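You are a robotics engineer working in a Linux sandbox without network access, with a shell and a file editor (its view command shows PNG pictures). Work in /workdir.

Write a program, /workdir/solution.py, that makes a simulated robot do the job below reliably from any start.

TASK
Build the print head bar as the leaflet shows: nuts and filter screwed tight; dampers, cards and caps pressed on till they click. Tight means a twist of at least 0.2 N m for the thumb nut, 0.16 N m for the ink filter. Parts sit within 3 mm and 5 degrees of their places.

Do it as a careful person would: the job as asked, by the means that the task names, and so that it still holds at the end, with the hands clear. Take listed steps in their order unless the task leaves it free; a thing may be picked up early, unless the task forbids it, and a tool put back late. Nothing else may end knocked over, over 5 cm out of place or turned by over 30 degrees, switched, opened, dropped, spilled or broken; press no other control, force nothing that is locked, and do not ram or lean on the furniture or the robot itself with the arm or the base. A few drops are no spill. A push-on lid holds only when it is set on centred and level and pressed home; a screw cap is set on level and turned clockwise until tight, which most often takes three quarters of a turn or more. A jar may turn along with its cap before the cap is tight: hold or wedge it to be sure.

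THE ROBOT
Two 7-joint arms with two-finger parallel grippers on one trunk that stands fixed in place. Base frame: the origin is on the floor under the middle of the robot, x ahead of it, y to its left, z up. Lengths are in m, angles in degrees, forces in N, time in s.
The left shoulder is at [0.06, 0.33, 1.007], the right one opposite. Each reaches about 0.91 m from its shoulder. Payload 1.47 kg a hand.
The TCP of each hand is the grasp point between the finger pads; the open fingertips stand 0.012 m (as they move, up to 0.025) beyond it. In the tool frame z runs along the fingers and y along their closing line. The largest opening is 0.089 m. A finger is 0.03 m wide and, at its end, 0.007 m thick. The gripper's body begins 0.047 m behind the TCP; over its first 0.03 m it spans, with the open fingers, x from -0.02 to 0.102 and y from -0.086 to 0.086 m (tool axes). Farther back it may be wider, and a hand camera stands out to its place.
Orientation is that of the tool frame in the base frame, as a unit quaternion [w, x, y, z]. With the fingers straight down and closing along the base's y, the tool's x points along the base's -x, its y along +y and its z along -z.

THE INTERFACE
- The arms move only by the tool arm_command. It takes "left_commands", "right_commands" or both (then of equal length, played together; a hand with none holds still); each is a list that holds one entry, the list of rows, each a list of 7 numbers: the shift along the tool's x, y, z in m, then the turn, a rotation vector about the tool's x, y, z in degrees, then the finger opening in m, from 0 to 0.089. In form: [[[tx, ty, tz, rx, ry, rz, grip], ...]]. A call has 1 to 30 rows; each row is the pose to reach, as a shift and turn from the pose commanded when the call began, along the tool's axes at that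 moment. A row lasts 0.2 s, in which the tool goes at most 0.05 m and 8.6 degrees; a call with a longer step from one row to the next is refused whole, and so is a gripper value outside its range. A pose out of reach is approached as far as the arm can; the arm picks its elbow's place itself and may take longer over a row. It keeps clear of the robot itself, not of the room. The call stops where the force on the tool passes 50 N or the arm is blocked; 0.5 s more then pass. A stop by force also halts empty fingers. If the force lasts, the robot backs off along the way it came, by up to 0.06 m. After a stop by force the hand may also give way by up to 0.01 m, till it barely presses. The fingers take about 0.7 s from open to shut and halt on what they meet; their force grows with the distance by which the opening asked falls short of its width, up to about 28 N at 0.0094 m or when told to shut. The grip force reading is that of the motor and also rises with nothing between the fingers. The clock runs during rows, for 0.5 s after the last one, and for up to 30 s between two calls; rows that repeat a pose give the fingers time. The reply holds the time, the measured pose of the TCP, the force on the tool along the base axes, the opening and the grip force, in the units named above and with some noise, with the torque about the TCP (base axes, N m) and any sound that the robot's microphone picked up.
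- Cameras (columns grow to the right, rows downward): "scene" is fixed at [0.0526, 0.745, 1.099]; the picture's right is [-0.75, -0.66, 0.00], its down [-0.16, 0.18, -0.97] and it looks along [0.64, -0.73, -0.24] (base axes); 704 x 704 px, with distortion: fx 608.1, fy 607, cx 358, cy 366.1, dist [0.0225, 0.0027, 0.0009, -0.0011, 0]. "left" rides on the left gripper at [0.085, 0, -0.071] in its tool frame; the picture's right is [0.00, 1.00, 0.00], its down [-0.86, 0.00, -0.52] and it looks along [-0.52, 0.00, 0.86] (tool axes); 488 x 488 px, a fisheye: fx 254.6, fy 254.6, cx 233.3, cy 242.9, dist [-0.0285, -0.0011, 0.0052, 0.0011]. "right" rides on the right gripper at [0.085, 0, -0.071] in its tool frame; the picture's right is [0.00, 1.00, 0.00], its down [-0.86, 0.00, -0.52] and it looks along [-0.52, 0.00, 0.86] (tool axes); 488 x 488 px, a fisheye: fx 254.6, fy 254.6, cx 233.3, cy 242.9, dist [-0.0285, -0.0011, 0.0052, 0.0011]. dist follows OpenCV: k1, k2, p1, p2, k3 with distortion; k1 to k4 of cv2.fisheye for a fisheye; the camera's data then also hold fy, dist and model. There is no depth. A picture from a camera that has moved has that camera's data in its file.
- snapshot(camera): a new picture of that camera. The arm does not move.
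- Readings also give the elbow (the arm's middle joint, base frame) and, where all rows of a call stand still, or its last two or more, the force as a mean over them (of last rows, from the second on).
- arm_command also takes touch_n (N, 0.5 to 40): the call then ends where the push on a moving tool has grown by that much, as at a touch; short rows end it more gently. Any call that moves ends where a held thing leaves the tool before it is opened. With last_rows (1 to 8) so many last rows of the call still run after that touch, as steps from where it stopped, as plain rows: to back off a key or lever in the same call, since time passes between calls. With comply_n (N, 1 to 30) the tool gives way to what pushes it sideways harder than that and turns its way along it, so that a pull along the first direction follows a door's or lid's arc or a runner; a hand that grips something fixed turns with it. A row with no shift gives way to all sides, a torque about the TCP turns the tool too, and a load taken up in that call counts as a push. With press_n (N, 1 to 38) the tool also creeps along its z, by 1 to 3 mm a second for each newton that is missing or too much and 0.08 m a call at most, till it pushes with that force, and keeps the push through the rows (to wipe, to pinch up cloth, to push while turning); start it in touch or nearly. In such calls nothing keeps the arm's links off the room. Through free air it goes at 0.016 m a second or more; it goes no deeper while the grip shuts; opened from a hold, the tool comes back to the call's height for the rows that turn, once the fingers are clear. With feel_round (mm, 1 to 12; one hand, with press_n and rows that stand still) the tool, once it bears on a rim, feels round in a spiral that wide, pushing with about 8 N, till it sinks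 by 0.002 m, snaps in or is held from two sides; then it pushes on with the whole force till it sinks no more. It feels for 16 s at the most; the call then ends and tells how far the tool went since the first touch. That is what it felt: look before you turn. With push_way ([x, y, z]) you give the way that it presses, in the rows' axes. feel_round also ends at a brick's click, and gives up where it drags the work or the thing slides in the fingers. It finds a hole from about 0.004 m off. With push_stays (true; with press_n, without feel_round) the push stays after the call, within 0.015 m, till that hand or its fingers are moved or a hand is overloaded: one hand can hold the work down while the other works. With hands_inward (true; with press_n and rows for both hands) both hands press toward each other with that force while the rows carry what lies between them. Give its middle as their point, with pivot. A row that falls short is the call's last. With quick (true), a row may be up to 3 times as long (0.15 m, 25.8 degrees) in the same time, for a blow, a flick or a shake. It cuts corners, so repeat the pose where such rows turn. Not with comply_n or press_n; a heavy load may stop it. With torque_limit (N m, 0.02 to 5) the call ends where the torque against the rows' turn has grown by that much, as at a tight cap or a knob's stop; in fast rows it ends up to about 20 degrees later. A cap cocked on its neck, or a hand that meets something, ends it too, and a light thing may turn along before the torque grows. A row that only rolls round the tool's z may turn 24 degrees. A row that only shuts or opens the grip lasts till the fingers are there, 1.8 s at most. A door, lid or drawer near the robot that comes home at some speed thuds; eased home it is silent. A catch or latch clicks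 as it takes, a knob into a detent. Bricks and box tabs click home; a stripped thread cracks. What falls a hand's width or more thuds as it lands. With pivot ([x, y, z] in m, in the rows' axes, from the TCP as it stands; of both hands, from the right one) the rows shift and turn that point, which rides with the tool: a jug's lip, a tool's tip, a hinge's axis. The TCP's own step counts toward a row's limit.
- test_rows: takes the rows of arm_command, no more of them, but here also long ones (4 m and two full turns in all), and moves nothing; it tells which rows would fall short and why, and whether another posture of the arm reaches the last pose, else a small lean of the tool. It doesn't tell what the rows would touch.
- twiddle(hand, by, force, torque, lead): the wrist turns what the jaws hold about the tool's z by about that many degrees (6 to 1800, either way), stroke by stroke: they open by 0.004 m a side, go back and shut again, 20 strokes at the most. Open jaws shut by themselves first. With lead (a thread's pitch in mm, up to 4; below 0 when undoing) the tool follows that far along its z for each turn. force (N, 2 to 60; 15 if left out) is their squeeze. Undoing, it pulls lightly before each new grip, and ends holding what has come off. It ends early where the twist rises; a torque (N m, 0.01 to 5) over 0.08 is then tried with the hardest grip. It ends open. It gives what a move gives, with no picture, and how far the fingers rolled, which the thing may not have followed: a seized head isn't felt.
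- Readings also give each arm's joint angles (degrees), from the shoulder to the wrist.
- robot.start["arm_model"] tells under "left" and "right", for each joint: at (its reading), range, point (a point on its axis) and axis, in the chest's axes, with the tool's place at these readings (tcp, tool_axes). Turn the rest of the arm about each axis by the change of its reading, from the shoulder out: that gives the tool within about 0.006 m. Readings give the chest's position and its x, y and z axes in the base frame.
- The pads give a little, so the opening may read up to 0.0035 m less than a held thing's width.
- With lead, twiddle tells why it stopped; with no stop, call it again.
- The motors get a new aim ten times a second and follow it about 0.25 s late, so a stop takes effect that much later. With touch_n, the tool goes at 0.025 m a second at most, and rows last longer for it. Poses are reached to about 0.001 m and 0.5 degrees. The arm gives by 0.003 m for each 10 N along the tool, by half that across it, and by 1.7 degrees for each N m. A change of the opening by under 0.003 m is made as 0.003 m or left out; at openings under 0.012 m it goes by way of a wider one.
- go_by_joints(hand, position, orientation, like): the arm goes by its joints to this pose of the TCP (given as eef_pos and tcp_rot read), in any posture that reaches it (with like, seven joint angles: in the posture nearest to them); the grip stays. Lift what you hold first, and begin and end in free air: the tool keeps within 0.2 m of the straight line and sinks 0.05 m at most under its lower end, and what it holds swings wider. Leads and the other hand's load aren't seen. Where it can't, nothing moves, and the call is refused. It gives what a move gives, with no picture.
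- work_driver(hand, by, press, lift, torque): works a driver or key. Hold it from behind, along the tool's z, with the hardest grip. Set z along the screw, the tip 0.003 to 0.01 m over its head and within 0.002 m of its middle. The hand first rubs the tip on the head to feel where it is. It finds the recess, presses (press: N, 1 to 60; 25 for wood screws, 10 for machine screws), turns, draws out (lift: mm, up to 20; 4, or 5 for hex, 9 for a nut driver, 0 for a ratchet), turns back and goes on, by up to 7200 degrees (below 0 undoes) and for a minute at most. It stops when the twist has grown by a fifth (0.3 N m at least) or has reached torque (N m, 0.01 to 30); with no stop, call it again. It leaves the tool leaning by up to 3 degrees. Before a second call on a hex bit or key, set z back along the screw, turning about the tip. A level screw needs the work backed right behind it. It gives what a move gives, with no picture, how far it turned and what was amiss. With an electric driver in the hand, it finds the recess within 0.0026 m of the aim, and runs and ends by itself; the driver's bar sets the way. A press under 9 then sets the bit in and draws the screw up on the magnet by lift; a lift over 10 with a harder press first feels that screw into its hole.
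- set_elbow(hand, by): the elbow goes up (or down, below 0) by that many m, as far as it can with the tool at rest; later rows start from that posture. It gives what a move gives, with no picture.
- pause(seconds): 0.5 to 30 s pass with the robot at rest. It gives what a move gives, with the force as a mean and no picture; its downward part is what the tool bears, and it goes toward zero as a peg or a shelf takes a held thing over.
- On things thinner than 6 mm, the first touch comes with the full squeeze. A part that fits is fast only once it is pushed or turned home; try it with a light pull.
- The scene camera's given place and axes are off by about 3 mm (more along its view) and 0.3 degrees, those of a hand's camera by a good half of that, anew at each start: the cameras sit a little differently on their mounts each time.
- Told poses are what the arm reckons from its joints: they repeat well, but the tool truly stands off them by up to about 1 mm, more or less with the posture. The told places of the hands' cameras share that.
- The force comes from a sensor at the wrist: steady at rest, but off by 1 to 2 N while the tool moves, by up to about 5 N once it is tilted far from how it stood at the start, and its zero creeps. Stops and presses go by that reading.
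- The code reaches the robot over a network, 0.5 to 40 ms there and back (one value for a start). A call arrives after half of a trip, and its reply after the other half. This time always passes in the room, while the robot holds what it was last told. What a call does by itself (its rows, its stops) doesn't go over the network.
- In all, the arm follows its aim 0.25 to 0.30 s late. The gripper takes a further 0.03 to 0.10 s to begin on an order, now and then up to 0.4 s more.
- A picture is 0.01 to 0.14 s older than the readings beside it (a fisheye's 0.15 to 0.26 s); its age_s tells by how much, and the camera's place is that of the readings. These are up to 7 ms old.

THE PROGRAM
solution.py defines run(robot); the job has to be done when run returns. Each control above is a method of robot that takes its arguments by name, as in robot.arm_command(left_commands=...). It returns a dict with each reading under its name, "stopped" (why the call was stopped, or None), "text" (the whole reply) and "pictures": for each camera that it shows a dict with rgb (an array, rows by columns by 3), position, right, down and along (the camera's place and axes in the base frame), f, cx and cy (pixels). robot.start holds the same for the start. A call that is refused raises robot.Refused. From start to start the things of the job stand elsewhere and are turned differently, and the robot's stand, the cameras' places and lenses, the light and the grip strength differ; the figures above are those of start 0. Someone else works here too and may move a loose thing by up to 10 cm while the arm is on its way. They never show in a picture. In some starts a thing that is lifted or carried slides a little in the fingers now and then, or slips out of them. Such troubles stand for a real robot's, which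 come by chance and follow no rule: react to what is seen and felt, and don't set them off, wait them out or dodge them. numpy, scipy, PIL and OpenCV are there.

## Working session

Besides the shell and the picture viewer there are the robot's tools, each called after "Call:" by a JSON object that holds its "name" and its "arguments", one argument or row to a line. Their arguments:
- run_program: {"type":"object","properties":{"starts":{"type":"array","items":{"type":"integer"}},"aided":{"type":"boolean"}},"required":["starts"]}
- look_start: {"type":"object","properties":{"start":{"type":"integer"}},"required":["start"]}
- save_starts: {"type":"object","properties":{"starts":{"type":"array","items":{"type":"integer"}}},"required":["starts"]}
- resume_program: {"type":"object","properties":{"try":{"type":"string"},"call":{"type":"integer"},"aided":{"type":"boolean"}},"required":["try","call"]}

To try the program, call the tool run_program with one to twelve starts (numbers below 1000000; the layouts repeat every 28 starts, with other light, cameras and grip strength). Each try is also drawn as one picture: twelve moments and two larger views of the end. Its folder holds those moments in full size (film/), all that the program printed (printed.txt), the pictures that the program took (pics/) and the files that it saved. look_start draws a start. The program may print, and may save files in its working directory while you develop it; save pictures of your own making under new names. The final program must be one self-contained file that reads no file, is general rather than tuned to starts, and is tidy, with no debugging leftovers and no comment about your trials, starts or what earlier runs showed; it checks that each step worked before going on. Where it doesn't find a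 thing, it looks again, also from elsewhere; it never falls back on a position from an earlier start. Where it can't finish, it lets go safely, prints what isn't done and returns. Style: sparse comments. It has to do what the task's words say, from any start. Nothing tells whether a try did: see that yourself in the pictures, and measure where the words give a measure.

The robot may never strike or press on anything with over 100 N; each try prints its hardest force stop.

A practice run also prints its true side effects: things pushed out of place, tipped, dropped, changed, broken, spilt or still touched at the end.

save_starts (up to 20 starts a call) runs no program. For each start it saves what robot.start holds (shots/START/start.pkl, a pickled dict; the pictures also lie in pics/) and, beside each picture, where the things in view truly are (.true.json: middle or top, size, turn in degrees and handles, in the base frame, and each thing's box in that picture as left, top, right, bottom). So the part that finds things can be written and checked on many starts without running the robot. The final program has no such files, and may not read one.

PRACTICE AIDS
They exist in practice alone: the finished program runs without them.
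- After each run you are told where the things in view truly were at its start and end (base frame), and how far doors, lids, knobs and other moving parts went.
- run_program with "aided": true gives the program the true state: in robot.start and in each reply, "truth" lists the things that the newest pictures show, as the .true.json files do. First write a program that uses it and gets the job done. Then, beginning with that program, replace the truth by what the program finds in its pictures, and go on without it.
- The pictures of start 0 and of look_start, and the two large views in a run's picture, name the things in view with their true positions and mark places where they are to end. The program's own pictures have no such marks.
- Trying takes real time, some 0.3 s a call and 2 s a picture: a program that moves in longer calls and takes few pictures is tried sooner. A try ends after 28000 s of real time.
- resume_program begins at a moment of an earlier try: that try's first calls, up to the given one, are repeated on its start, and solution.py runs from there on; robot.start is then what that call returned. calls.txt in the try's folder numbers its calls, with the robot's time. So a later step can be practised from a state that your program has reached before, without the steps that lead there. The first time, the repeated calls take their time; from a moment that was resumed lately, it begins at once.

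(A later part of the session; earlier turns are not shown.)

Call:
{"name": "run_program", "arguments": {
  "starts": [0]
}}

```text
start 0: the program ran to its end; ended at 15 s after 19 calls; force stops 0; side effects: none; picture: runs/004_start0/film.png
truly, at the start (base frame, m): print head middle [0.81, 0.393, 0.768], turned -111.0 degrees; print head middle [0.786, 0.331, 0.768], turned -111.0 degrees; print head middle [0.763, 0.27, 0.768], turned -111.0 degrees; print head middle [0.74, 0.208, 0.768], turned -111.0 degrees; clamp bridge middle [0.534, -0.014, 0.757], turned -78.0 degrees; ink heater middle [0.539, -0.217, 0.768], turned -67.0 degrees; level sensor middle [0.562, -0.268, 0.766], turned -67.0 degrees; ink damper middle [0.621, 0.388, 0.752], turned -111.0 degrees; ink damper middle [0.676, 0.268, 0.752], turned -102.0 degrees; ink damper middle [0.626, 0.274, 0.752], turned -124.0 degrees; ink damper middle [0.602, 0.181, 0.752], turned -73.0 degrees; thumb nut middle [0.547, 0.322, 0.755], turned -76.0 degrees; thumb nut middle [0.526, 0.193, 0.755], turned -88.0 degrees; driver card middle [0.779, -0.255, 0.77], turned -101.0 degrees; driver card middle [0.77, -0.302, 0.77], turned -101.0 degrees; driver card middle [0.76, -0.349, 0.77], turned -101.0 degrees
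truly, at the end (base frame, m): print head middle [0.81, 0.393, 0.768], turned -111.0 degrees; print head middle [0.786, 0.331, 0.768], turned -111.0 degrees; print head middle [0.763, 0.27, 0.768], turned -111.0 degrees; print head middle [0.74, 0.208, 0.768], turned -111.0 degrees; clamp bridge middle [0.534, -0.014, 0.757], turned -78.0 degrees; ink heater middle [0.539, -0.217, 0.768], turned -67.0 degrees; level sensor middle [0.562, -0.268, 0.766], turned -67.0 degrees; ink damper middle [0.621, 0.388, 0.752], turned -111.0 degrees; ink damper middle [0.676, 0.268, 0.752], turned -102.0 degrees; ink damper middle [0.626, 0.274, 0.752], turned -124.0 degrees; ink damper middle [0.602, 0.181, 0.752], turned -73.0 degrees; thumb nut middle [0.547, 0.322, 0.755], turned -76.0 degrees; thumb nut middle [0.526, 0.193, 0.755], turned -88.0 degrees; driver card middle [0.779, -0.255, 0.77], turned -101.0 degrees; driver card middle [0.77, -0.302, 0.77], turned -101.0 degrees; driver card middle [0.76, -0.349, 0.77], turned -101.0 degrees
clock: 1.4
left_eef_pos: [0.4504, 0.4002, 1.0501]
left_tcp_rot: [-0.001, 0.001, 1.0, -0.001]
left_ft_force: [0.3, -0.4, 0.5]
left_wrist_torque: [0.04, 0.04, -0.01]
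left_opening: 0.0888
left_gripper_force: 0.1
left_joint angles: [42.7, -23.5, -43.9, 119.1, -16.3, 78.9, -175.6]
left_elbow: [0.0238, 0.4131, 1.2909]
right_eef_pos: [0.4455, -0.1268, 1.0619]
right_tcp_rot: [0.0, 0.001, 1.0, 0.001]
right_ft_force: [0.5, -0.3, -0.1]
right_wrist_torque: [0.02, 0.06, 0.02]
right_opening: 0.0888
right_gripper_force: 0.1
right_joint angles: [46.6, -9.0, -17.2, 110.6, -2.7, 77.9, -149.8]
right_elbow: [0.074, -0.338, 1.3041]
left joints allow a turn about the tool's z of: [40.0, -360.0]
chest position: [0.0001, -0.0002, 1.0071]
chest axes: [[1.0, 0.0, 0.0], [0.0, 1.0, 0.0001], [0.0, -0.0001, 1.0]] dict_keys(['stopped', 'text', 'clock', 'left_eef_pos', 'left_tcp_rot', 'left_ft_force', 'left_wrist_torque', 'left_opening', 'left_gripper_force', 'left_joint angles', 'left_elbow', 'right_eef_pos', 'right_tcp_rot', 'right_ft_force', 'right_wrist_torque', 'right_opening', 'right_gripper_force', 'right_joint angles', 'right_elbow', "left joints allow a turn about the tool's z of", 'chest position', 'chest axes', 'pictures']) dict_keys([]) 1.0457563400268555
(0.7, -0.02, 1.0) [ 0.6993 -0.0194  0.9999] None dict_keys([]) 1.6312742233276367
1.4777920246124268
(0.76, 0.0, 0.95) [7.595e-01 2.000e-04 9.497e-01] None dict_keys([]) 0.8514614105224609
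1.9044339656829834
(0.76, 0.06, 0.97) [0.7596 0.0415 0.9636] None dict_keys([]) 0.8965868949890137
1.2797164916992188
(0.76, -0.1, 0.97) [ 0.7597 -0.1186  0.9635] None dict_keys([]) 1.3805656433105469
1.2190635204315186
(0.76, -0.1, 0.9) [ 0.7595 -0.1186  0.8931] None dict_keys([]) 1.0367052555084229
1.2520761489868164
(0.76, -0.02, 0.9) [ 0.7594 -0.0387  0.8934] None dict_keys([]) 1.0681405067443848
1.757096529006958
(0.76, 0.06, 0.9) [0.7591 0.0412 0.8936] None dict_keys([]) 1.2167541980743408
1.3237450122833252
(0.7, -0.02, 0.95) [0.7479 0.0255 0.9027] None dict_keys([]) 1.1492247581481934
1.2740247249603271
(0.7, -0.02, 0.88) [0.7891 0.0262 0.8462] None dict_keys([]) 1.3164620399475098
1.3910143375396729
```

```bash
cd /workdir; ls runs/004_start0 runs/004_start0/*/; cat runs/004_start0/calls.txt | cut -c1-300; python3 -c "
import cv2,numpy as np,glob
fs=sorted(glob.glob('runs/004_start0/pics/*right.png'))
print(fs)
ims=[cv2.imread(f) for f in fs[-9:]]
cv2.imwrite('v/m.png',np.vstack([np.hstack(ims[i:i+3]) for i in (0,3,6)]))
"
```

```text
runs/004_start0:
calls.txt
film
film.png
pics
printed.txt
solution.py

runs/004_start0/film/:
00_0s.png
01_0s.png
02_5s.png
03_5s.png
04_5s.png
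05_5s.png
06_11s.png
07_11s.png
08_11s.png
09_11s.png
10_15s.png
11_15s.png

runs/004_start0/pics/:
000_left.json
000_left.png
000_right.json
000_right.png
000_scene.json
000_scene.png
003_right.json
003_right.png
006_right.json
006_right.png
008_right.json
008_right.png
010_right.json
010_right.png
012_right.json
012_right.png
015_right.json
015_right.png
017_right.json
017_right.png
019_right.json
019_right.png
021_right.json
021_right.png
1 1.4 s arm_command
2 3.7 s arm_command
3 3.7 s snapshot
4 5.1 s arm_command
5 5.1 s snapshot
6 6.2 s arm_command
7 6.2 s snapshot
8 8.2 s arm_command
9 8.2 s snapshot
10 9.6 s arm_command
11 9.6 s snapshot
12 10.9 s arm_command
13 10.9 s snapshot
14 12.3 s arm_command
15 12.3 s snapshot
16 13.7 s arm_command
17 13.7 s snapshot
18 15.3 s arm_command
19 15.4 s snapshot
['runs/004_start0/pics/000_right.png', 'runs/004_start0/pics/003_right.png', 'runs/004_start0/pics/006_right.png', 'runs/004_start0/pics/008_right.png', 'runs/004_start0/pics/010_right.png', 'runs/004_start0/pics/012_right.png', 'runs/004_start0/pics/015_right.png', 'runs/004_start0/pics/017_right.png', 'runs/004_start0/pics/019_right.png', 'runs/004_start0/pics/021_right.png']
```

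View /workdir/v/m.png

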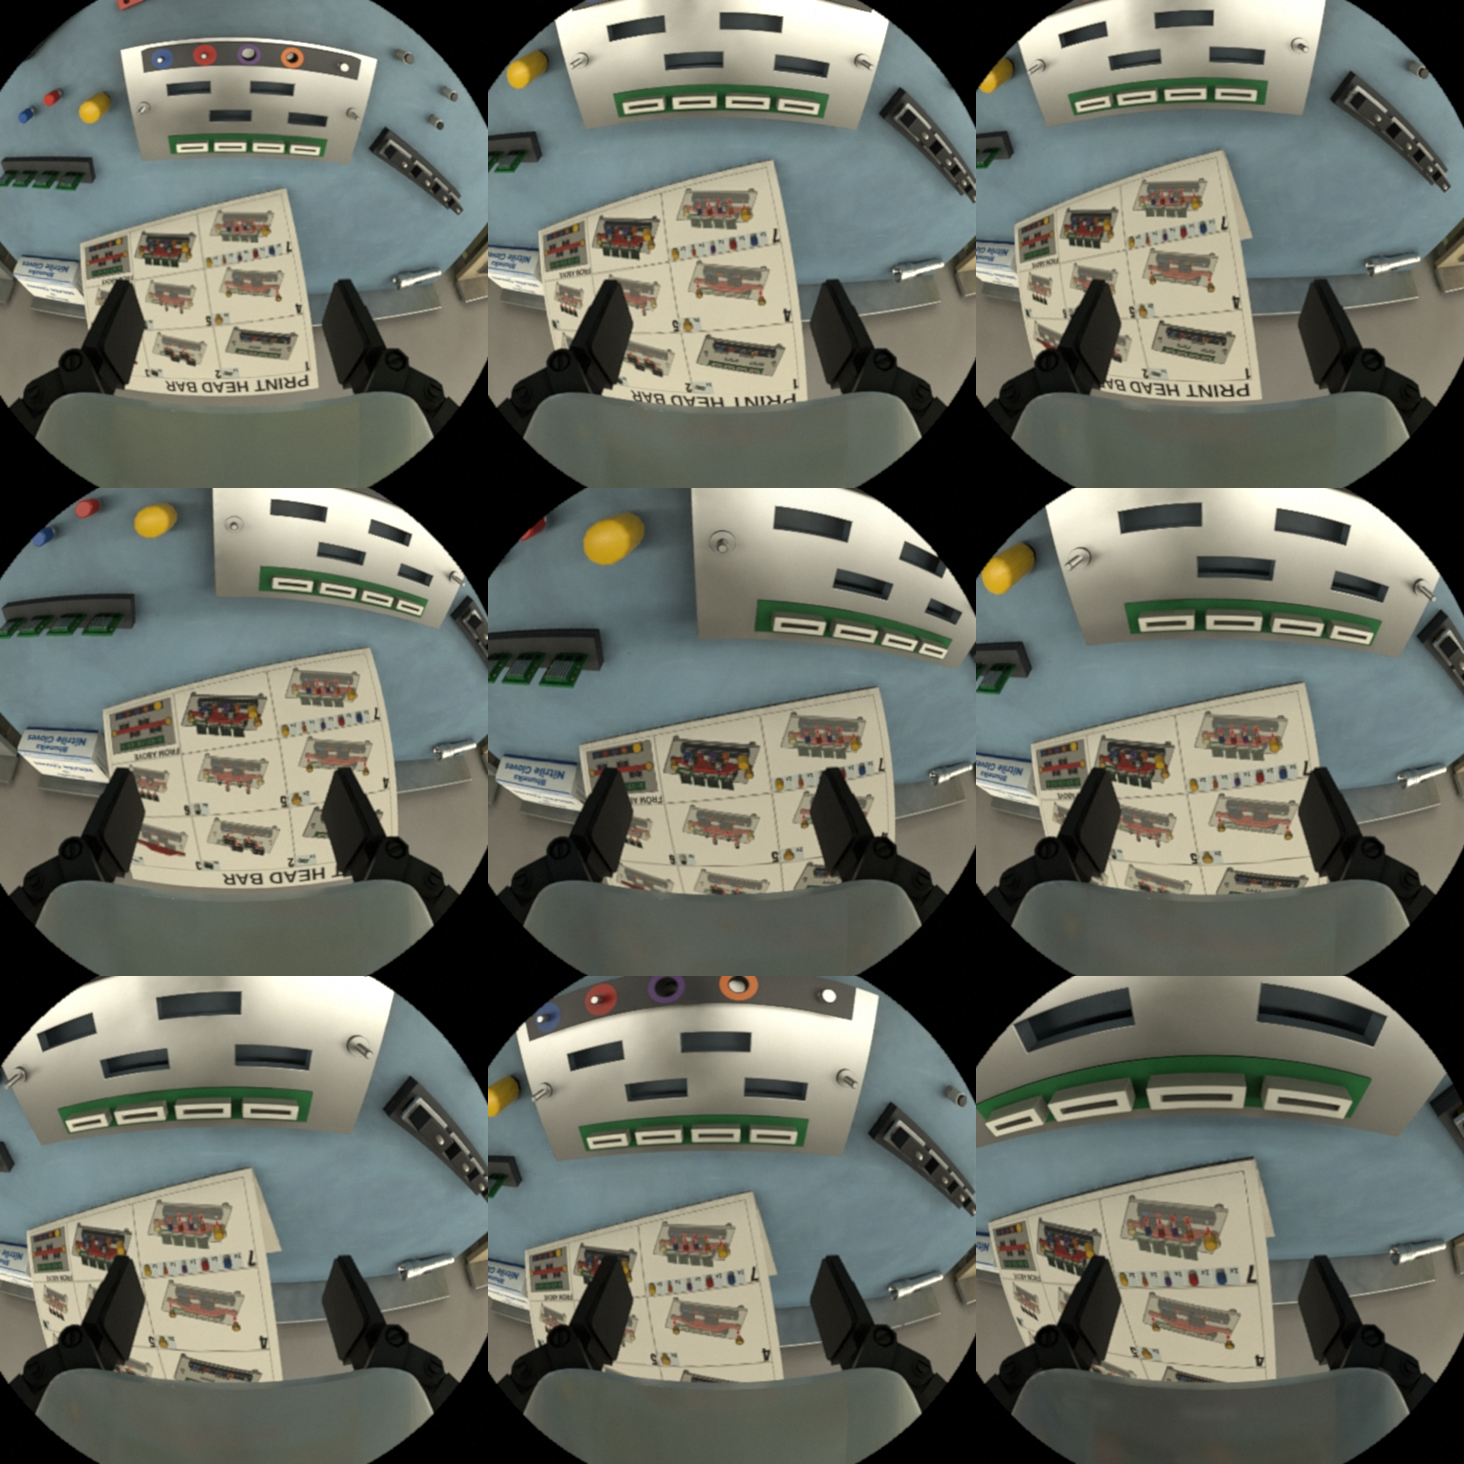

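```bash
cd /workdir; cat > dev/cam.py <<'EOF'
import json, numpy as np, cv2
def load(path):
    d=json.load(open(path.replace('.png','.json')))
    d={k:(np.array(v) if isinstance(v,list) else v) for k,v in d.items()}
    d['rgb']=cv2.imread(path)[:,:,::-1].copy()
    return d
def project(c,P):
    P=np.asarray(P,float); Q=(P-c['position'])@np.array([c['right'],c['down'],c['along']]).T
    x,y,z=Q[...,0],Q[...,1],Q[...,2]; k=c['dist']
    if c['model']=='fisheye':
        r=np.hypot(x,y)+1e-12; t=np.arctan2(r,z); t2=t*t
        s=t*(1+t2*(k[0]+t2*(k[1]+t2*(k[2]+t2*k[3]))))/r
        u,v=x*s,y*s
    else:
        a,b=x/z,y/z; r2=a*a+b*b; s=1+r2*(k[0]+r2*(k[1]+r2*k[4]))
        u=a*s+2*k[2]*a*b+k[3]*(r2+2*a*a); v=b*s+k[2]*(r2+2*b*b)+2*k[3]*a*b
    return np.stack([c['f']*u+c['cx'],c['fy']*v+c['cy']],-1)
def ray(c,uv):
    uv=np.asarray(uv,float); u=(uv[...,0]-c['cx'])/c['f']; v=(uv[...,1]-c['cy'])/c['fy']; k=c['dist']
    if c['model']=='fisheye':
        td=np.hypot(u,v)+1e-12; t=td.copy()
        for _ in range(8):
            t2=t*t; t=td/(1+t2*(k[0]+t2*(k[1]+t2*(k[2]+t2*k[3]))))
        d=np.stack([u/td*np.sin(t),v/td*np.sin(t),np.cos(t)],-1)
    else:
        a,b=u.copy(),v.copy()
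        for _ in range(8):
            r2=a*a+b*b; s=1+r2*(k[0]+r2*(k[1]+r2*k[4]))
            a,b=(u-2*k[2]*a*b-k[3]*(r2+2*a*a))/s,(v-k[2]*(r2+2*b*b)-2*k[3]*a*b)/s
        d=np.stack([a,b,np.ones_like(a)],-1); d/=np.linalg.norm(d,axis=-1,keepdims=True)
    return d@np.array([c['right'],c['down'],c['along']])
def onz(c,uv,z):
    d=ray(c,uv); return c['position']+d*((z-c['position'][2])/d[...,2])[...,None]
def tri(obs):
    A=np.zeros((3,3)); b=np.zeros(3)
    for c,uv in obs:
        d=ray(c,uv); M=np.eye(3)-np.outer(d,d); A+=M; b+=M@c['position']
    return np.linalg.solve(A,b)
def ortho(c,o,ex,ey,w,h,res,interp=cv2.INTER_CUBIC):
    u=(np.arange(int(w/res))+.5)*res-w/2; v=(np.arange(int(h/res))+.5)*res-h/2
    P=np.asarray(o)+u[None,:,None]*np.asarray(ex)+v[:,None,None]*np.asarray(ey)
    m=project(c,P).astype(np.float32)
    return cv2.remap(c['rgb'],m[...,0],m[...,1],interp)
def save(name,rgb): cv2.imwrite(name,np.ascontiguousarray(rgb[:,:,::-1]))
EOF
cd dev; python3 -c "
from cam import *
s=load('../runs/004_start0/pics/000_scene.png'); r=load('../runs/004_start0/pics/003_right.png')
BL=tri([(s,(283,422)),(r,(287,188))]); BR=tri([(s,(373,372)),(r,(80,242))]); TL=tri([(s,(206,272)),(r,(318,388))])
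print(BL,BR,TL, np.linalg.norm(BR-BL),np.linalg.norm(TL-BL))
"
```

```text
[0.82884425 0.06063903 0.74403776] [ 0.96805682 -0.35399393  0.73316963] [0.97119968 0.10482414 1.00512983] 0.43751428064948994 0.30064341501173136
```

```bash
cd /workdir; cat > dev/lib0.py <<'EOF'
import time, pickle
import numpy as np, cv2
from scipy.spatial.transform import Rotation as Rot

DOWN = np.diag([-1.0, 1.0, -1.0])
def rz(a): return Rot.from_euler('z', a, degrees=True).as_matrix()
def ry(a): return Rot.from_euler('y', a, degrees=True).as_matrix()
def rx(a): return Rot.from_euler('x', a, degrees=True).as_matrix()
def quat_mat(q): return Rot.from_quat([q[1], q[2], q[3], q[0]]).as_matrix()
np.set_printoptions(precision=4, suppress=True, linewidth=160)
def extra(r):
    keys=('clock','left_','right_','chest','left joints','right joints')
    return ' | '.join(l for l in r['text'].split('\n') if not l.startswith(keys))

class Arm:
    def __init__(s, robot, side):
        s.robot, s.side = robot, side
        s.read(robot.start)
        s.p, s.R = s.pos.copy(), s.rot.copy()
        s.grip = 0.089
    def read(s, r):
        s.last = r
        s.pos = np.array(r[s.side + '_eef_pos']); s.rot = quat_mat(r[s.side + '_tcp_rot'])
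        s.force = np.array(r[s.side + '_ft_force']); s.opening = r[s.side + '_opening']
        s.torque = np.array(r[s.side + '_wrist_torque'])
        if extra(r): print('   >>', extra(r))
    def rows(s, rows, **kw):
        r = s.robot.arm_command(**{s.side + '_commands': [rows]}, **kw)
        s.read(r)
        return r
    def go(s, p, R=None, grip=None, step=0.045, hold=0, **kw):
        R = s.R if R is None else R
        if grip is not None: s.grip = grip
        p = np.array(p, float)
        d = s.R.T @ (p - s.p); w = Rot.from_matrix(s.R.T @ R).as_rotvec(degrees=True)
        n = int(max(1, np.ceil(np.linalg.norm(d) / step), np.ceil(np.linalg.norm(w) / 8.0)))
        if n > 28:
            s.go((s.p + p) / 2, s.R @ Rot.from_rotvec(w / 2, degrees=True).as_matrix(), step=step, **kw)
            return s.go(p, R, step=step, hold=hold, **kw)
        rows = [[*map(float, d * k / n), *map(float, w * k / n), s.grip] for k in range(1, n + 1)]
        rows += [rows[-1]] * hold
        r = s.rows(rows, **kw)
        if r['stopped'] or np.linalg.norm(s.pos - p) > 0.004:
            s.p, s.R = s.pos.copy(), s.rot.copy()
        else:
            s.p, s.R = p, R
        return r
    def snap(s):
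        return s.robot.snapshot(camera=s.side)['pictures'][s.side]
EOF
cat > dev/e1.py <<'EOF'
def run(robot):
    L, R = Arm(robot, 'left'), Arm(robot, 'right')
    r = L.go([0.45, 0.40, 1.05])
    BL=np.array([0.829,0.061,0.744]); up=np.array([0.142,0.044,0.261]); ex=np.array([0.30,-0.954,0.0])
    up/=np.linalg.norm(up); n=np.cross(ex,up); print(n)
    Rt = rz(17.5) @ ry(-12) @ DOWN
    for a,b in [(0.06,0.21),(0.15,0.21),(0.24,0.21),(0.24,0.13),(0.15,0.13),(0.06,0.13),(0.06,0.05),(0.15,0.05),(0.24,0.05)]:
        T = BL+a*ex+b*up
        # the cell lies 0.035 beyond the finger tips' plane
        p = T + n*0.05 + up*0.005
        r = R.go(p, Rt, hold=2)
        print(p, R.pos, r['stopped'])
        R.snap()
EOF
cat dev/lib0.py dev/e1.py > solution.py; cd dev;  python3 -c "
from cam import *
s=load('../runs/004_start0/pics/000_scene.png'); r=load('../runs/004_start0/pics/003_right.png')
print(onz(s,(373,372),0.742),onz(r,(80,242),0.742),onz(r,(287,188),0.742))
"
```

```text
[ 0.945352   -0.32744249  0.742     ] [ 0.95772278 -0.34416435  0.742     ] [0.82965133 0.06071753 0.742     ]
```

```bash
cd /workdir; cat > dev/e1.py <<'EOF'
def run(robot):
    L, R = Arm(robot, 'left'), Arm(robot, 'right')
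    r = L.go([0.45, 0.40, 1.05])
    BL=np.array([0.829,0.061,0.744]); up=np.array([0.142,0.044,0.261]); ex=np.array([0.30,-0.954,0.0])
    up/=np.linalg.norm(up); n=np.cross(ex,up); print(n)
    Rt = rz(17.5) @ ry(-35) @ DOWN
    for a,b in [(0.34,0.22),(0.205,0.22),(0.07,0.22),(0.07,0.135),(0.205,0.135),(0.34,0.135),(0.34,0.05),(0.205,0.05),(0.07,0.05)]:
        T = BL+a*ex+b*up
        p = T + n*0.03 + up*0.045
        r = R.go(p, Rt, hold=2)
        print(p, R.pos, r['stopped'])
        R.snap()
EOF
cat dev/lib0.py dev/e1.py > solution.py
```

```text
(no output)
```

Call:
{"name": "run_program", "arguments": {
  "starts": [0]
}}

```text
start 0: the program ran to its end; ended at 13 s after 19 calls; force stops 0; side effects: none; picture: runs/005_start0/film.png
truly, at the start (base frame, m): print head middle [0.81, 0.393, 0.768], turned -111.0 degrees; print head middle [0.786, 0.331, 0.768], turned -111.0 degrees; print head middle [0.763, 0.27, 0.768], turned -111.0 degrees; print head middle [0.74, 0.208, 0.768], turned -111.0 degrees; clamp bridge middle [0.534, -0.014, 0.757], turned -78.0 degrees; ink heater middle [0.539, -0.217, 0.768], turned -67.0 degrees; level sensor middle [0.562, -0.268, 0.766], turned -67.0 degrees; ink damper middle [0.621, 0.388, 0.752], turned -111.0 degrees; ink damper middle [0.676, 0.268, 0.752], turned -102.0 degrees; ink damper middle [0.626, 0.274, 0.752], turned -124.0 degrees; ink damper middle [0.602, 0.181, 0.752], turned -73.0 degrees; thumb nut middle [0.547, 0.322, 0.755], turned -76.0 degrees; thumb nut middle [0.526, 0.193, 0.755], turned -88.0 degrees; driver card middle [0.779, -0.255, 0.77], turned -101.0 degrees; driver card middle [0.77, -0.302, 0.77], turned -101.0 degrees; driver card middle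 [0.76, -0.349, 0.77], turned -101.0 degrees
truly, at the end (base frame, m): print head middle [0.81, 0.393, 0.768], turned -111.0 degrees; print head middle [0.786, 0.331, 0.768], turned -111.0 degrees; print head middle [0.763, 0.27, 0.768], turned -111.0 degrees; print head middle [0.74, 0.208, 0.768], turned -111.0 degrees; clamp bridge middle [0.534, -0.014, 0.757], turned -78.0 degrees; ink heater middle [0.539, -0.217, 0.768], turned -67.0 degrees; level sensor middle [0.562, -0.268, 0.766], turned -67.0 degrees; ink damper middle [0.621, 0.388, 0.752], turned -111.0 degrees; ink damper middle [0.676, 0.268, 0.752], turned -102.0 degrees; ink damper middle [0.626, 0.274, 0.752], turned -124.0 degrees; ink damper middle [0.602, 0.181, 0.752], turned -73.0 degrees; thumb nut middle [0.547, 0.322, 0.755], turned -76.0 degrees; thumb nut middle [0.526, 0.193, 0.755], turned -88.0 degrees; driver card middle [0.779, -0.255, 0.77], turned -101.0 degrees; driver card middle [0.77, -0.302, 0.77], turned -101.0 degrees; driver card middle [0.76, -0.349, 0.77], turned -101.0 degrees
[-0.829  -0.2607  0.495 ]
   >> right hand out of reach, approached as far as the arm can: row 10 (row 10: joint 7 at its end (1 is at the shoulder); short by 0.033 m and 2.0 degrees)
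[ 1.0314 -0.2324  0.9891] [ 0.8313 -0.1951  1.0131] None
   >> right hand out of reach, approached as far as the arm can: row 1 (row 1: joint 7 at its end (1 is at the shoulder); short by 0.036 m and 2.0 degrees)
[ 0.9909 -0.1036  0.9891] [ 0.8323 -0.1955  1.0126] None
   >> right hand out of reach, approached as far as the arm can: row 1 (row 1: joint 7 at its end (1 is at the shoulder); short by 0.04 m and 2.0 degrees)
[0.9504 0.0252 0.9891] [ 0.8324 -0.1933  1.0125] None
   >> right hand out of reach, approached as far as the arm can: row 1 (row 1: joint 7 at its end (1 is at the shoulder); short by 0.025 m and 1.0 degrees)
[0.9102 0.0128 0.9153] [ 0.837  -0.1818  1.0073] None
   >> right hand out of reach, approached as far as the arm can: row 1 (row 1: joint 7 at its end (1 is at the shoulder); short by 0.038 m and 3.0 degrees)
[ 0.9507 -0.116   0.9153] [ 0.8377 -0.1799  1.0045] None
   >> right hand out of reach, approached as far as the arm can: row 1 (row 1: joint 7 at its end (1 is at the shoulder); short by 0.036 m and 2.0 degrees)
[ 0.9912 -0.2448  0.9153] [ 0.8392 -0.1807  1.0031] None
   >> right hand out of reach, approached as far as the arm can: row 2 (row 2: joint 7 at its end (1 is at the shoulder); short by 0.042 m and 2.0 degrees)
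[ 0.951  -0.2573  0.8414] [ 0.8604 -0.1975  0.9705] None
   >> right hand out of reach, approached as far as the arm can: row 2 (row 2: joint 7 at its end (1 is at the shoulder); short by 0.037 m and 2.0 degrees)
[ 0.9105 -0.1285  0.8414] [ 0.8728 -0.1781  0.9356] None
   >> right hand out of reach, approached as far as the arm can: row 3 (row 3: joint 7 at its end (1 is at the shoulder); short by 0.021 m and 0.0 degrees)
[0.87   0.0003 0.8414] [ 0.869  -0.0888  0.8894] None
```

```bash
cd /workdir; cat > dev/e1.py <<'EOF'
def run(robot):
    L, R = Arm(robot, 'left'), Arm(robot, 'right')
    BL=np.array([0.829,0.061,0.744]); up=np.array([0.142,0.044,0.261]); ex=np.array([0.30,-0.954,0.0])
    up/=np.linalg.norm(up); n=np.cross(ex,up); print(n)
    R.go([0.5,-0.4,1.05], rz(-30)@DOWN)
    Rt = rz(30) @ ry(-30) @ DOWN
    L.go([0.6,0.2,1.05],Rt)
    for a,b in [(0.07,0.22),(0.07,0.135),(0.07,0.05),(0.205,0.05),(0.205,0.135)]:
        T = BL+a*ex+b*up
        p = T + n*0.04 + up*0.035
        r = L.go(p, Rt, hold=2)
        print(p, L.pos, r['stopped'])
        L.snap()
    L.go([0.6,0.1,1.05],Rt); L.go([0.5,0.4,1.05],Rt)
    Rt = rz(-30) @ ry(-30) @ DOWN
    R.go([0.7,-0.2,1.05],Rt)
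    for a,b in [(0.205,0.22),(0.34,0.22),(0.34,0.135),(0.34,0.05),(0.205,0.05)]:
        T = BL+a*ex+b*up
        p = T + n*0.06 + up*0.025
        r = R.go(p, Rt, hold=2)
        print(p, R.pos, r['stopped'])
        R.snap()
EOF
cat dev/lib0.py dev/e1.py > solution.py
```

```text
(no output)
```

Call:
{"name": "run_program", "arguments": {
  "starts": [0]
}}

```text
start 0: the program ran to its end; ended at 25 s after 25 calls; force stops 0; side effects: none; picture: runs/006_start0/film.png
truly, at the start (base frame, m): print head middle [0.81, 0.393, 0.768], turned -111.0 degrees; print head middle [0.786, 0.331, 0.768], turned -111.0 degrees; print head middle [0.763, 0.27, 0.768], turned -111.0 degrees; print head middle [0.74, 0.208, 0.768], turned -111.0 degrees; clamp bridge middle [0.534, -0.014, 0.757], turned -78.0 degrees; ink heater middle [0.539, -0.217, 0.768], turned -67.0 degrees; level sensor middle [0.562, -0.268, 0.766], turned -67.0 degrees; ink damper middle [0.621, 0.388, 0.752], turned -111.0 degrees; ink damper middle [0.676, 0.268, 0.752], turned -102.0 degrees; ink damper middle [0.626, 0.274, 0.752], turned -124.0 degrees; ink damper middle [0.602, 0.181, 0.752], turned -73.0 degrees; thumb nut middle [0.547, 0.322, 0.755], turned -76.0 degrees; thumb nut middle [0.526, 0.193, 0.755], turned -88.0 degrees; driver card middle [0.779, -0.255, 0.77], turned -101.0 degrees; driver card middle [0.77, -0.302, 0.77], turned -101.0 degrees; driver card middle [0.76, -0.349, 0.77], turned -101.0 degrees
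truly, at the end (base frame, m): print head middle [0.81, 0.393, 0.768], turned -111.0 degrees; print head middle [0.786, 0.331, 0.768], turned -111.0 degrees; print head middle [0.763, 0.27, 0.768], turned -111.0 degrees; print head middle [0.74, 0.208, 0.768], turned -111.0 degrees; clamp bridge middle [0.534, -0.014, 0.757], turned -78.0 degrees; ink heater middle [0.539, -0.217, 0.768], turned -67.0 degrees; level sensor middle [0.562, -0.268, 0.766], turned -67.0 degrees; ink damper middle [0.621, 0.388, 0.752], turned -111.0 degrees; ink damper middle [0.676, 0.268, 0.752], turned -102.0 degrees; ink damper middle [0.626, 0.274, 0.752], turned -124.0 degrees; ink damper middle [0.602, 0.181, 0.752], turned -73.0 degrees; thumb nut middle [0.547, 0.322, 0.755], turned -76.0 degrees; thumb nut middle [0.526, 0.193, 0.755], turned -88.0 degrees; driver card middle [0.779, -0.255, 0.77], turned -101.0 degrees; driver card middle [0.77, -0.302, 0.77], turned -101.0 degrees; driver card middle [0.76, -0.349, 0.77], turned -101.0 degrees
[-0.829  -0.2607  0.495 ]
   >> left hand out of reach, approached as far as the arm can: row 6 (row 6: the arm is stretched; short by 0.038 m and 0.0 degrees)
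[0.9374 0.0211 0.9854] [0.7913 0.0982 1.0131] None
   >> left hand out of reach, approached as far as the arm can: row 1 (row 1: the arm is stretched; short by 0.041 m and 0.0 degrees)
[0.8972 0.0087 0.9115] [0.7922 0.0974 1.0113] None
   >> left hand out of reach, approached as far as the arm can: row 1 (row 1: the arm is stretched; short by 0.032 m and 0.0 degrees)
[ 0.857  -0.0038  0.8377] [0.7932 0.0929 1.0017] None
   >> left hand out of reach, approached as far as the arm can: row 1 (row 1: the arm is stretched; short by 0.041 m and 0.0 degrees)
[ 0.8975 -0.1325  0.8377] [0.7936 0.0923 1.0002] None
   >> left hand out of reach, approached as far as the arm can: row 1 (row 1: the arm is stretched; short by 0.038 m and 0.0 degrees)
[ 0.9377 -0.1201  0.9115] [0.7933 0.0907 1.0007] None
   >> right hand out of reach, approached as far as the arm can: row 4 (row 4: the arm is stretched; short by 0.033 m and 0.0 degrees)
[ 0.9566 -0.1143  0.9866] [ 0.8157 -0.1612  1.0199] None
   >> right hand out of reach, approached as far as the arm can: row 1 (row 1: the arm is stretched; short by 0.04 m and 0.0 degrees)
[ 0.9971 -0.2431  0.9866] [ 0.8157 -0.1611  1.0202] None
   >> right hand out of reach, approached as far as the arm can: row 1 (row 1: the arm is stretched; short by 0.037 m and 0.0 degrees)
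[ 0.9569 -0.2556  0.9127] [ 0.8176 -0.1632  1.017 ] None
   >> right hand out of reach, approached as far as the arm can: row 2 (row 2: the arm is stretched; short by 0.029 m and 0.0 degrees)
[ 0.9167 -0.268   0.8389] [ 0.8365 -0.1854  0.9804] None
   >> right hand out of reach, approached as far as the arm can: row 1 (row 1: the arm is stretched; short by 0.024 m and 0.0 degrees)
[ 0.8762 -0.1392  0.8389] [ 0.8389 -0.1819  0.967 ] None
```

```bash
cd /workdir/dev; python3 -c "
from cam import *
import glob
a=load('../runs/004_start0/pics/003_right.png'); b=load('../runs/004_start0/pics/019_right.png'); c=load('../runs/004_start0/pics/008_right.png');d=load('../runs/004_start0/pics/010_right.png')
print('sock far right', tri([(a,(192,147)),(b,(607-488,1139-976)),(d,(292,584-488))]))
print('sock far left', tri([(a,(305,150)),(b,(773-488,1137-976)),(d,(409,606-488))]))
print('slot', tri([(a,(188,88)),(b,(596-488,1056-976)),(d,(298,510-488))]))
print('slot', tri([(a,(307,120)),(b,(775-488,1089-976)),(d,(415,574-488))]))
print('blue', tri([(a,(160,59)),(b,(541-488,1018-976))]))
print('filt', tri([(a,(344,67)),(b,(829-488,996-976))]))
fs=sorted(glob.glob('../runs/006_start0/pics/0*_*t.png'))
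print(fs)
BL=np.array([0.829,0.061,0.744]); up=np.array([0.142,0.044,0.261]); ex=np.array([0.30,-0.954,0.0]); up/=np.linalg.norm(up)
o=BL+0.21*ex+0.15*up
ims=[ortho(load(f),o,ex,-up,0.46,0.32,0.0005) for f in ['../runs/004_start0/pics/003_right.png','../runs/004_start0/pics/010_right.png']]
save('../v/m.png',np.vstack(ims))
"
```

```text
sock far right [ 0.74005888 -0.06763572  0.77535487]
sock far left [0.74099884 0.0647764  0.77539171]
slot [ 0.67021959 -0.06743243  0.76371884]
slot [0.70451612 0.06371603 0.7667521 ]
blue [ 0.62830385 -0.08618826  0.79608436]
filt [0.6293607  0.08325476 0.79784084]
['../runs/006_start0/pics/000_left.png', '../runs/006_start0/pics/000_right.png', '../runs/006_start0/pics/005_left.png', '../runs/006_start0/pics/007_left.png', '../runs/006_start0/pics/009_left.png', '../runs/006_start0/pics/011_left.png', '../runs/006_start0/pics/013_left.png', '../runs/006_start0/pics/020_right.png', '../runs/006_start0/pics/022_right.png', '../runs/006_start0/pics/024_right.png', '../runs/006_start0/pics/027_right.png', '../runs/006_start0/pics/029_right.png']
```

View /workdir/v/m.png

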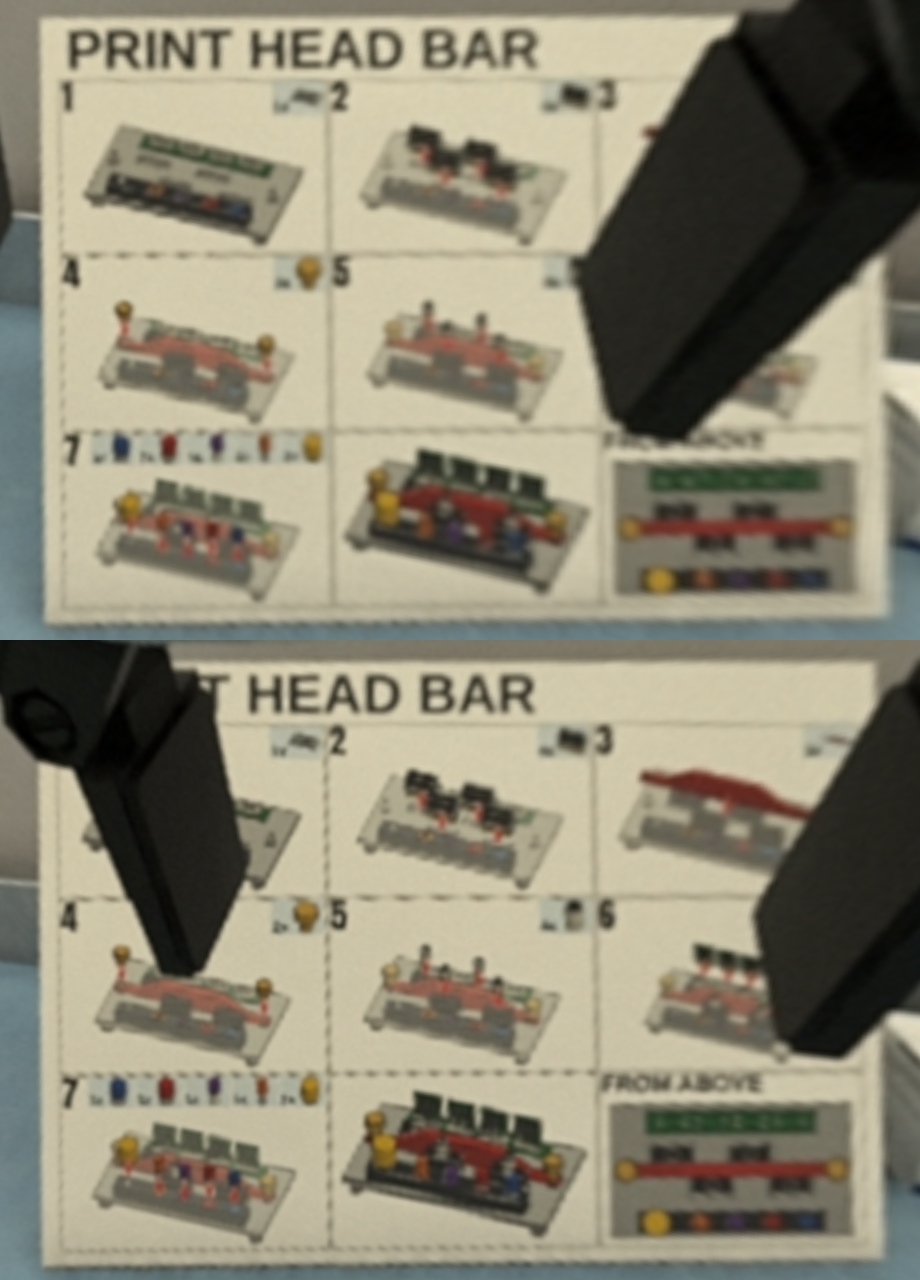

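```bash
cd /workdir; cat >> dev/lib0.py <<'EOF'
SH={'left':np.array([0.06,0.33,1.007]),'right':np.array([0.06,-0.33,1.007])}
def stretch(side,p,R):
    z=R[:,2]; W=np.array(p)-0.247*z-SH[side]; a=W@z; b=np.linalg.norm(W-a*z)
    return np.hypot(a,b-0.076)
def campose(T,dist,yaw,pitch,off=-15):
    """tool pose that sees T at dist, off degrees from the optical axis (negative: away from the fingers)"""
    R=rz(yaw)@ry(-pitch)@DOWN
    a=np.radians(31.1+off); d=np.array([-np.sin(a),0,np.cos(a)])
    return np.array(T)-R@(np.array([0.085,0,-0.071])+dist*d),R
EOF
cat > dev/e1.py <<'EOF'
def run(robot):
    L, R = Arm(robot, 'left'), Arm(robot, 'right')
    def see(A,T,dist,yaw,pitch,off=0):
        p,Rm=campose(T,dist,yaw,pitch,off)
        st=stretch(A.side,p,Rm)
        if st>0.645 or p[2]<0.83: print('skip',T,p,st); return
        A.go(p,Rm,hold=2); A.snap(); print(A.side,T,p,round(st,3))
    R.go([0.5,-0.45,1.0], rz(-40)@DOWN)
    L.go([0.55,0.3,1.0], rz(40)@DOWN)
    see(L,(0.74,0.208,0.77),0.10,20,45,-10)
    see(L,(0.74,0.208,0.77),0.10,20,25,-25)
    see(L,(0.74,0.208,0.77),0.10,70,45,-10)
    see(L,(0.74,0.208,0.77),0.16,20,45,10)
    see(L,(0.602,0.181,0.755),0.10,20,60,-10)
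    see(L,(0.602,0.181,0.755),0.11,20,30,-30)
    see(L,(0.526,0.193,0.755),0.10,20,60,-10)
    see(L,(0.526,0.193,0.755),0.11,20,30,-30)
    see(L,(0.63,0.08,0.79),0.10,10,50,-10)
    see(L,(0.687,0.115,0.77),0.11,10,50,-10)
    see(L,(0.534,0.0,0.76),0.15,10,50,-10)
    see(L,(0.68,0.0,0.77),0.2,10,20,-10)
    see(L,(0.68,0.0,0.77),0.17,10,25,-25)
    L.go([0.5,0.3,1.05], rz(40)@DOWN); L.go([0.45,0.45,1.05], rz(40)@DOWN)
    see(R,(0.779,-0.255,0.775),0.10,-15,55,-10)
    see(R,(0.779,-0.255,0.775),0.10,-15,30,-30)
    see(R,(0.785,-0.21,0.775),0.10,-80,45,-10)
    see(R,(0.55,-0.24,0.77),0.10,-15,60,-10)
    see(R,(0.55,-0.24,0.77),0.10,-15,30,-30)
    see(R,(0.68,-0.2,0.76),0.11,-15,60,-10)
    see(R,(0.68,-0.26,0.76),0.10,-15,60,-10)
    see(R,(0.63,-0.06,0.79),0.10,-10,50,-10)
    see(R,(0.63,-0.02,0.79),0.10,-10,30,-30)
    see(R,(0.74,-0.04,0.78),0.10,-10,30,-25)
    see(R,(0.69,-0.04,0.77),0.11,-10,30,-30)
EOF
cat dev/lib0.py dev/e1.py > solution.py
```

```text
(no output)
```

Call:
{"name": "run_program", "arguments": {
  "starts": [0]
}}

```text
start 0: the program ran to its end; ended at 30 s after 26 calls; force stops 0; side effects: none; picture: runs/007_start0/film.png
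truly, at the start (base frame, m): print head middle [0.81, 0.393, 0.768], turned -111.0 degrees; print head middle [0.786, 0.331, 0.768], turned -111.0 degrees; print head middle [0.763, 0.27, 0.768], turned -111.0 degrees; print head middle [0.74, 0.208, 0.768], turned -111.0 degrees; clamp bridge middle [0.534, -0.014, 0.757], turned -78.0 degrees; ink heater middle [0.539, -0.217, 0.768], turned -67.0 degrees; level sensor middle [0.562, -0.268, 0.766], turned -67.0 degrees; ink damper middle [0.621, 0.388, 0.752], turned -111.0 degrees; ink damper middle [0.676, 0.268, 0.752], turned -102.0 degrees; ink damper middle [0.626, 0.274, 0.752], turned -124.0 degrees; ink damper middle [0.602, 0.181, 0.752], turned -73.0 degrees; thumb nut middle [0.547, 0.322, 0.755], turned -76.0 degrees; thumb nut middle [0.526, 0.193, 0.755], turned -88.0 degrees; driver card middle [0.779, -0.255, 0.77], turned -101.0 degrees; driver card middle [0.77, -0.302, 0.77], turned -101.0 degrees; driver card middle [0.76, -0.349, 0.77], turned -101.0 degrees
truly, at the end (base frame, m): print head middle [0.81, 0.393, 0.768], turned -111.0 degrees; print head middle [0.786, 0.331, 0.768], turned -111.0 degrees; print head middle [0.763, 0.27, 0.768], turned -111.0 degrees; print head middle [0.74, 0.208, 0.768], turned -111.0 degrees; clamp bridge middle [0.534, -0.014, 0.757], turned -78.0 degrees; ink heater middle [0.539, -0.217, 0.768], turned -67.0 degrees; level sensor middle [0.562, -0.268, 0.766], turned -67.0 degrees; ink damper middle [0.621, 0.388, 0.752], turned -111.0 degrees; ink damper middle [0.676, 0.268, 0.752], turned -102.0 degrees; ink damper middle [0.626, 0.274, 0.752], turned -124.0 degrees; ink damper middle [0.602, 0.181, 0.752], turned -73.0 degrees; thumb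 nut middle [0.547, 0.322, 0.755], turned -76.0 degrees; thumb nut middle [0.526, 0.193, 0.755], turned -88.0 degrees; driver card middle [0.779, -0.255, 0.77], turned -101.0 degrees; driver card middle [0.77, -0.302, 0.77], turned -101.0 degrees; driver card middle [0.76, -0.349, 0.77], turned -101.0 degrees
skip (0.74, 0.208, 0.77) [0.7577 0.2145 0.8204] 0.5012699977747154
skip (0.74, 0.208, 0.77) [0.792  0.2269 0.8272] 0.5782712557357322
skip (0.74, 0.208, 0.77) [0.7465 0.2257 0.8204] 0.6059036795177137
skip (0.74, 0.208, 0.77) [0.6937 0.1911 0.7908] 0.4513482727395986
skip (0.602, 0.181, 0.755) [0.6069 0.1828 0.8086] 0.35957399325343536
left (0.602, 0.181, 0.755) [0.6511 0.1989 0.8302] 0.436
skip (0.526, 0.193, 0.755) [0.5309 0.1948 0.8086] 0.28925276769054725
left (0.526, 0.193, 0.755) [0.5751 0.2109 0.8302] 0.36
left (0.63, 0.08, 0.79) [0.6442 0.0825 0.8419] 0.425
skip (0.687, 0.115, 0.77) [0.6919 0.1159 0.8251] 0.4530410768429302
skip (0.534, 0.0, 0.76) [ 0.5016 -0.0057  0.8281] 0.378492128844918
left (0.68, 0.0, 0.77) [ 0.6531 -0.0047  0.8831] 0.552
left (0.68, 0.0, 0.77) [0.6989 0.0033 0.8871] 0.571
skip (0.779, -0.255, 0.775) [ 0.7885 -0.2575  0.8279] 0.5026494376255676
right (0.779, -0.255, 0.775) [ 0.8345 -0.2699  0.8416] 0.594
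skip (0.785, -0.21, 0.775) [ 0.7883 -0.2286  0.8254] 0.6743745232736292
skip (0.55, -0.24, 0.77) [ 0.555  -0.2413  0.8236] 0.2813350400350726
right (0.55, -0.24, 0.77) [ 0.6055 -0.2549  0.8366] 0.371
skip (0.68, -0.2, 0.76) [ 0.6755 -0.1988  0.8151] 0.4069546076599086
skip (0.68, -0.26, 0.76) [ 0.685  -0.2613  0.8136] 0.40191032676542077
right (0.63, -0.06, 0.79) [ 0.6442 -0.0625  0.8419] 0.436
right (0.63, -0.02, 0.79) [ 0.6866 -0.03    0.8566] 0.529
right (0.74, -0.04, 0.78) [ 0.7894 -0.0487  0.8418] 0.61
right (0.69, -0.04, 0.77) [ 0.7415 -0.0491  0.8452] 0.567
```

```bash
cd /workdir; cat > dev/mont.py <<'EOF'
import sys,cv2,numpy as np,glob
def mont(ims,cols,out='/workdir/v/m.png'):
    h=max(i.shape[0] for i in ims); w=max(i.shape[1] for i in ims)
    ims=[cv2.copyMakeBorder(i if i.ndim==3 else cv2.cvtColor(i,cv2.COLOR_GRAY2BGR),0,h-i.shape[0],0,w-i.shape[1],cv2.BORDER_CONSTANT) for i in ims]
    while len(ims)%cols: ims.append(np.zeros_like(ims[0]))
    cv2.imwrite(out,np.vstack([np.hstack(ims[i:i+cols]) for i in range(0,len(ims),cols)]))
def lab(im,t):
    im=np.ascontiguousarray(im); cv2.putText(im,t,(3,14),0,0.5,(0,255,255),1); return im
if __name__=='__main__':
    cols=int(sys.argv[1]); fs=sys.argv[2:]
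    mont([lab(cv2.imread(f)[:400],f.split('/')[-1][:-4]) for f in fs],cols)
EOF
python3 dev/mont.py 3 $(ls runs/007_start0/pics/*.png | grep -v 000_)
```

```text
(no output)
```

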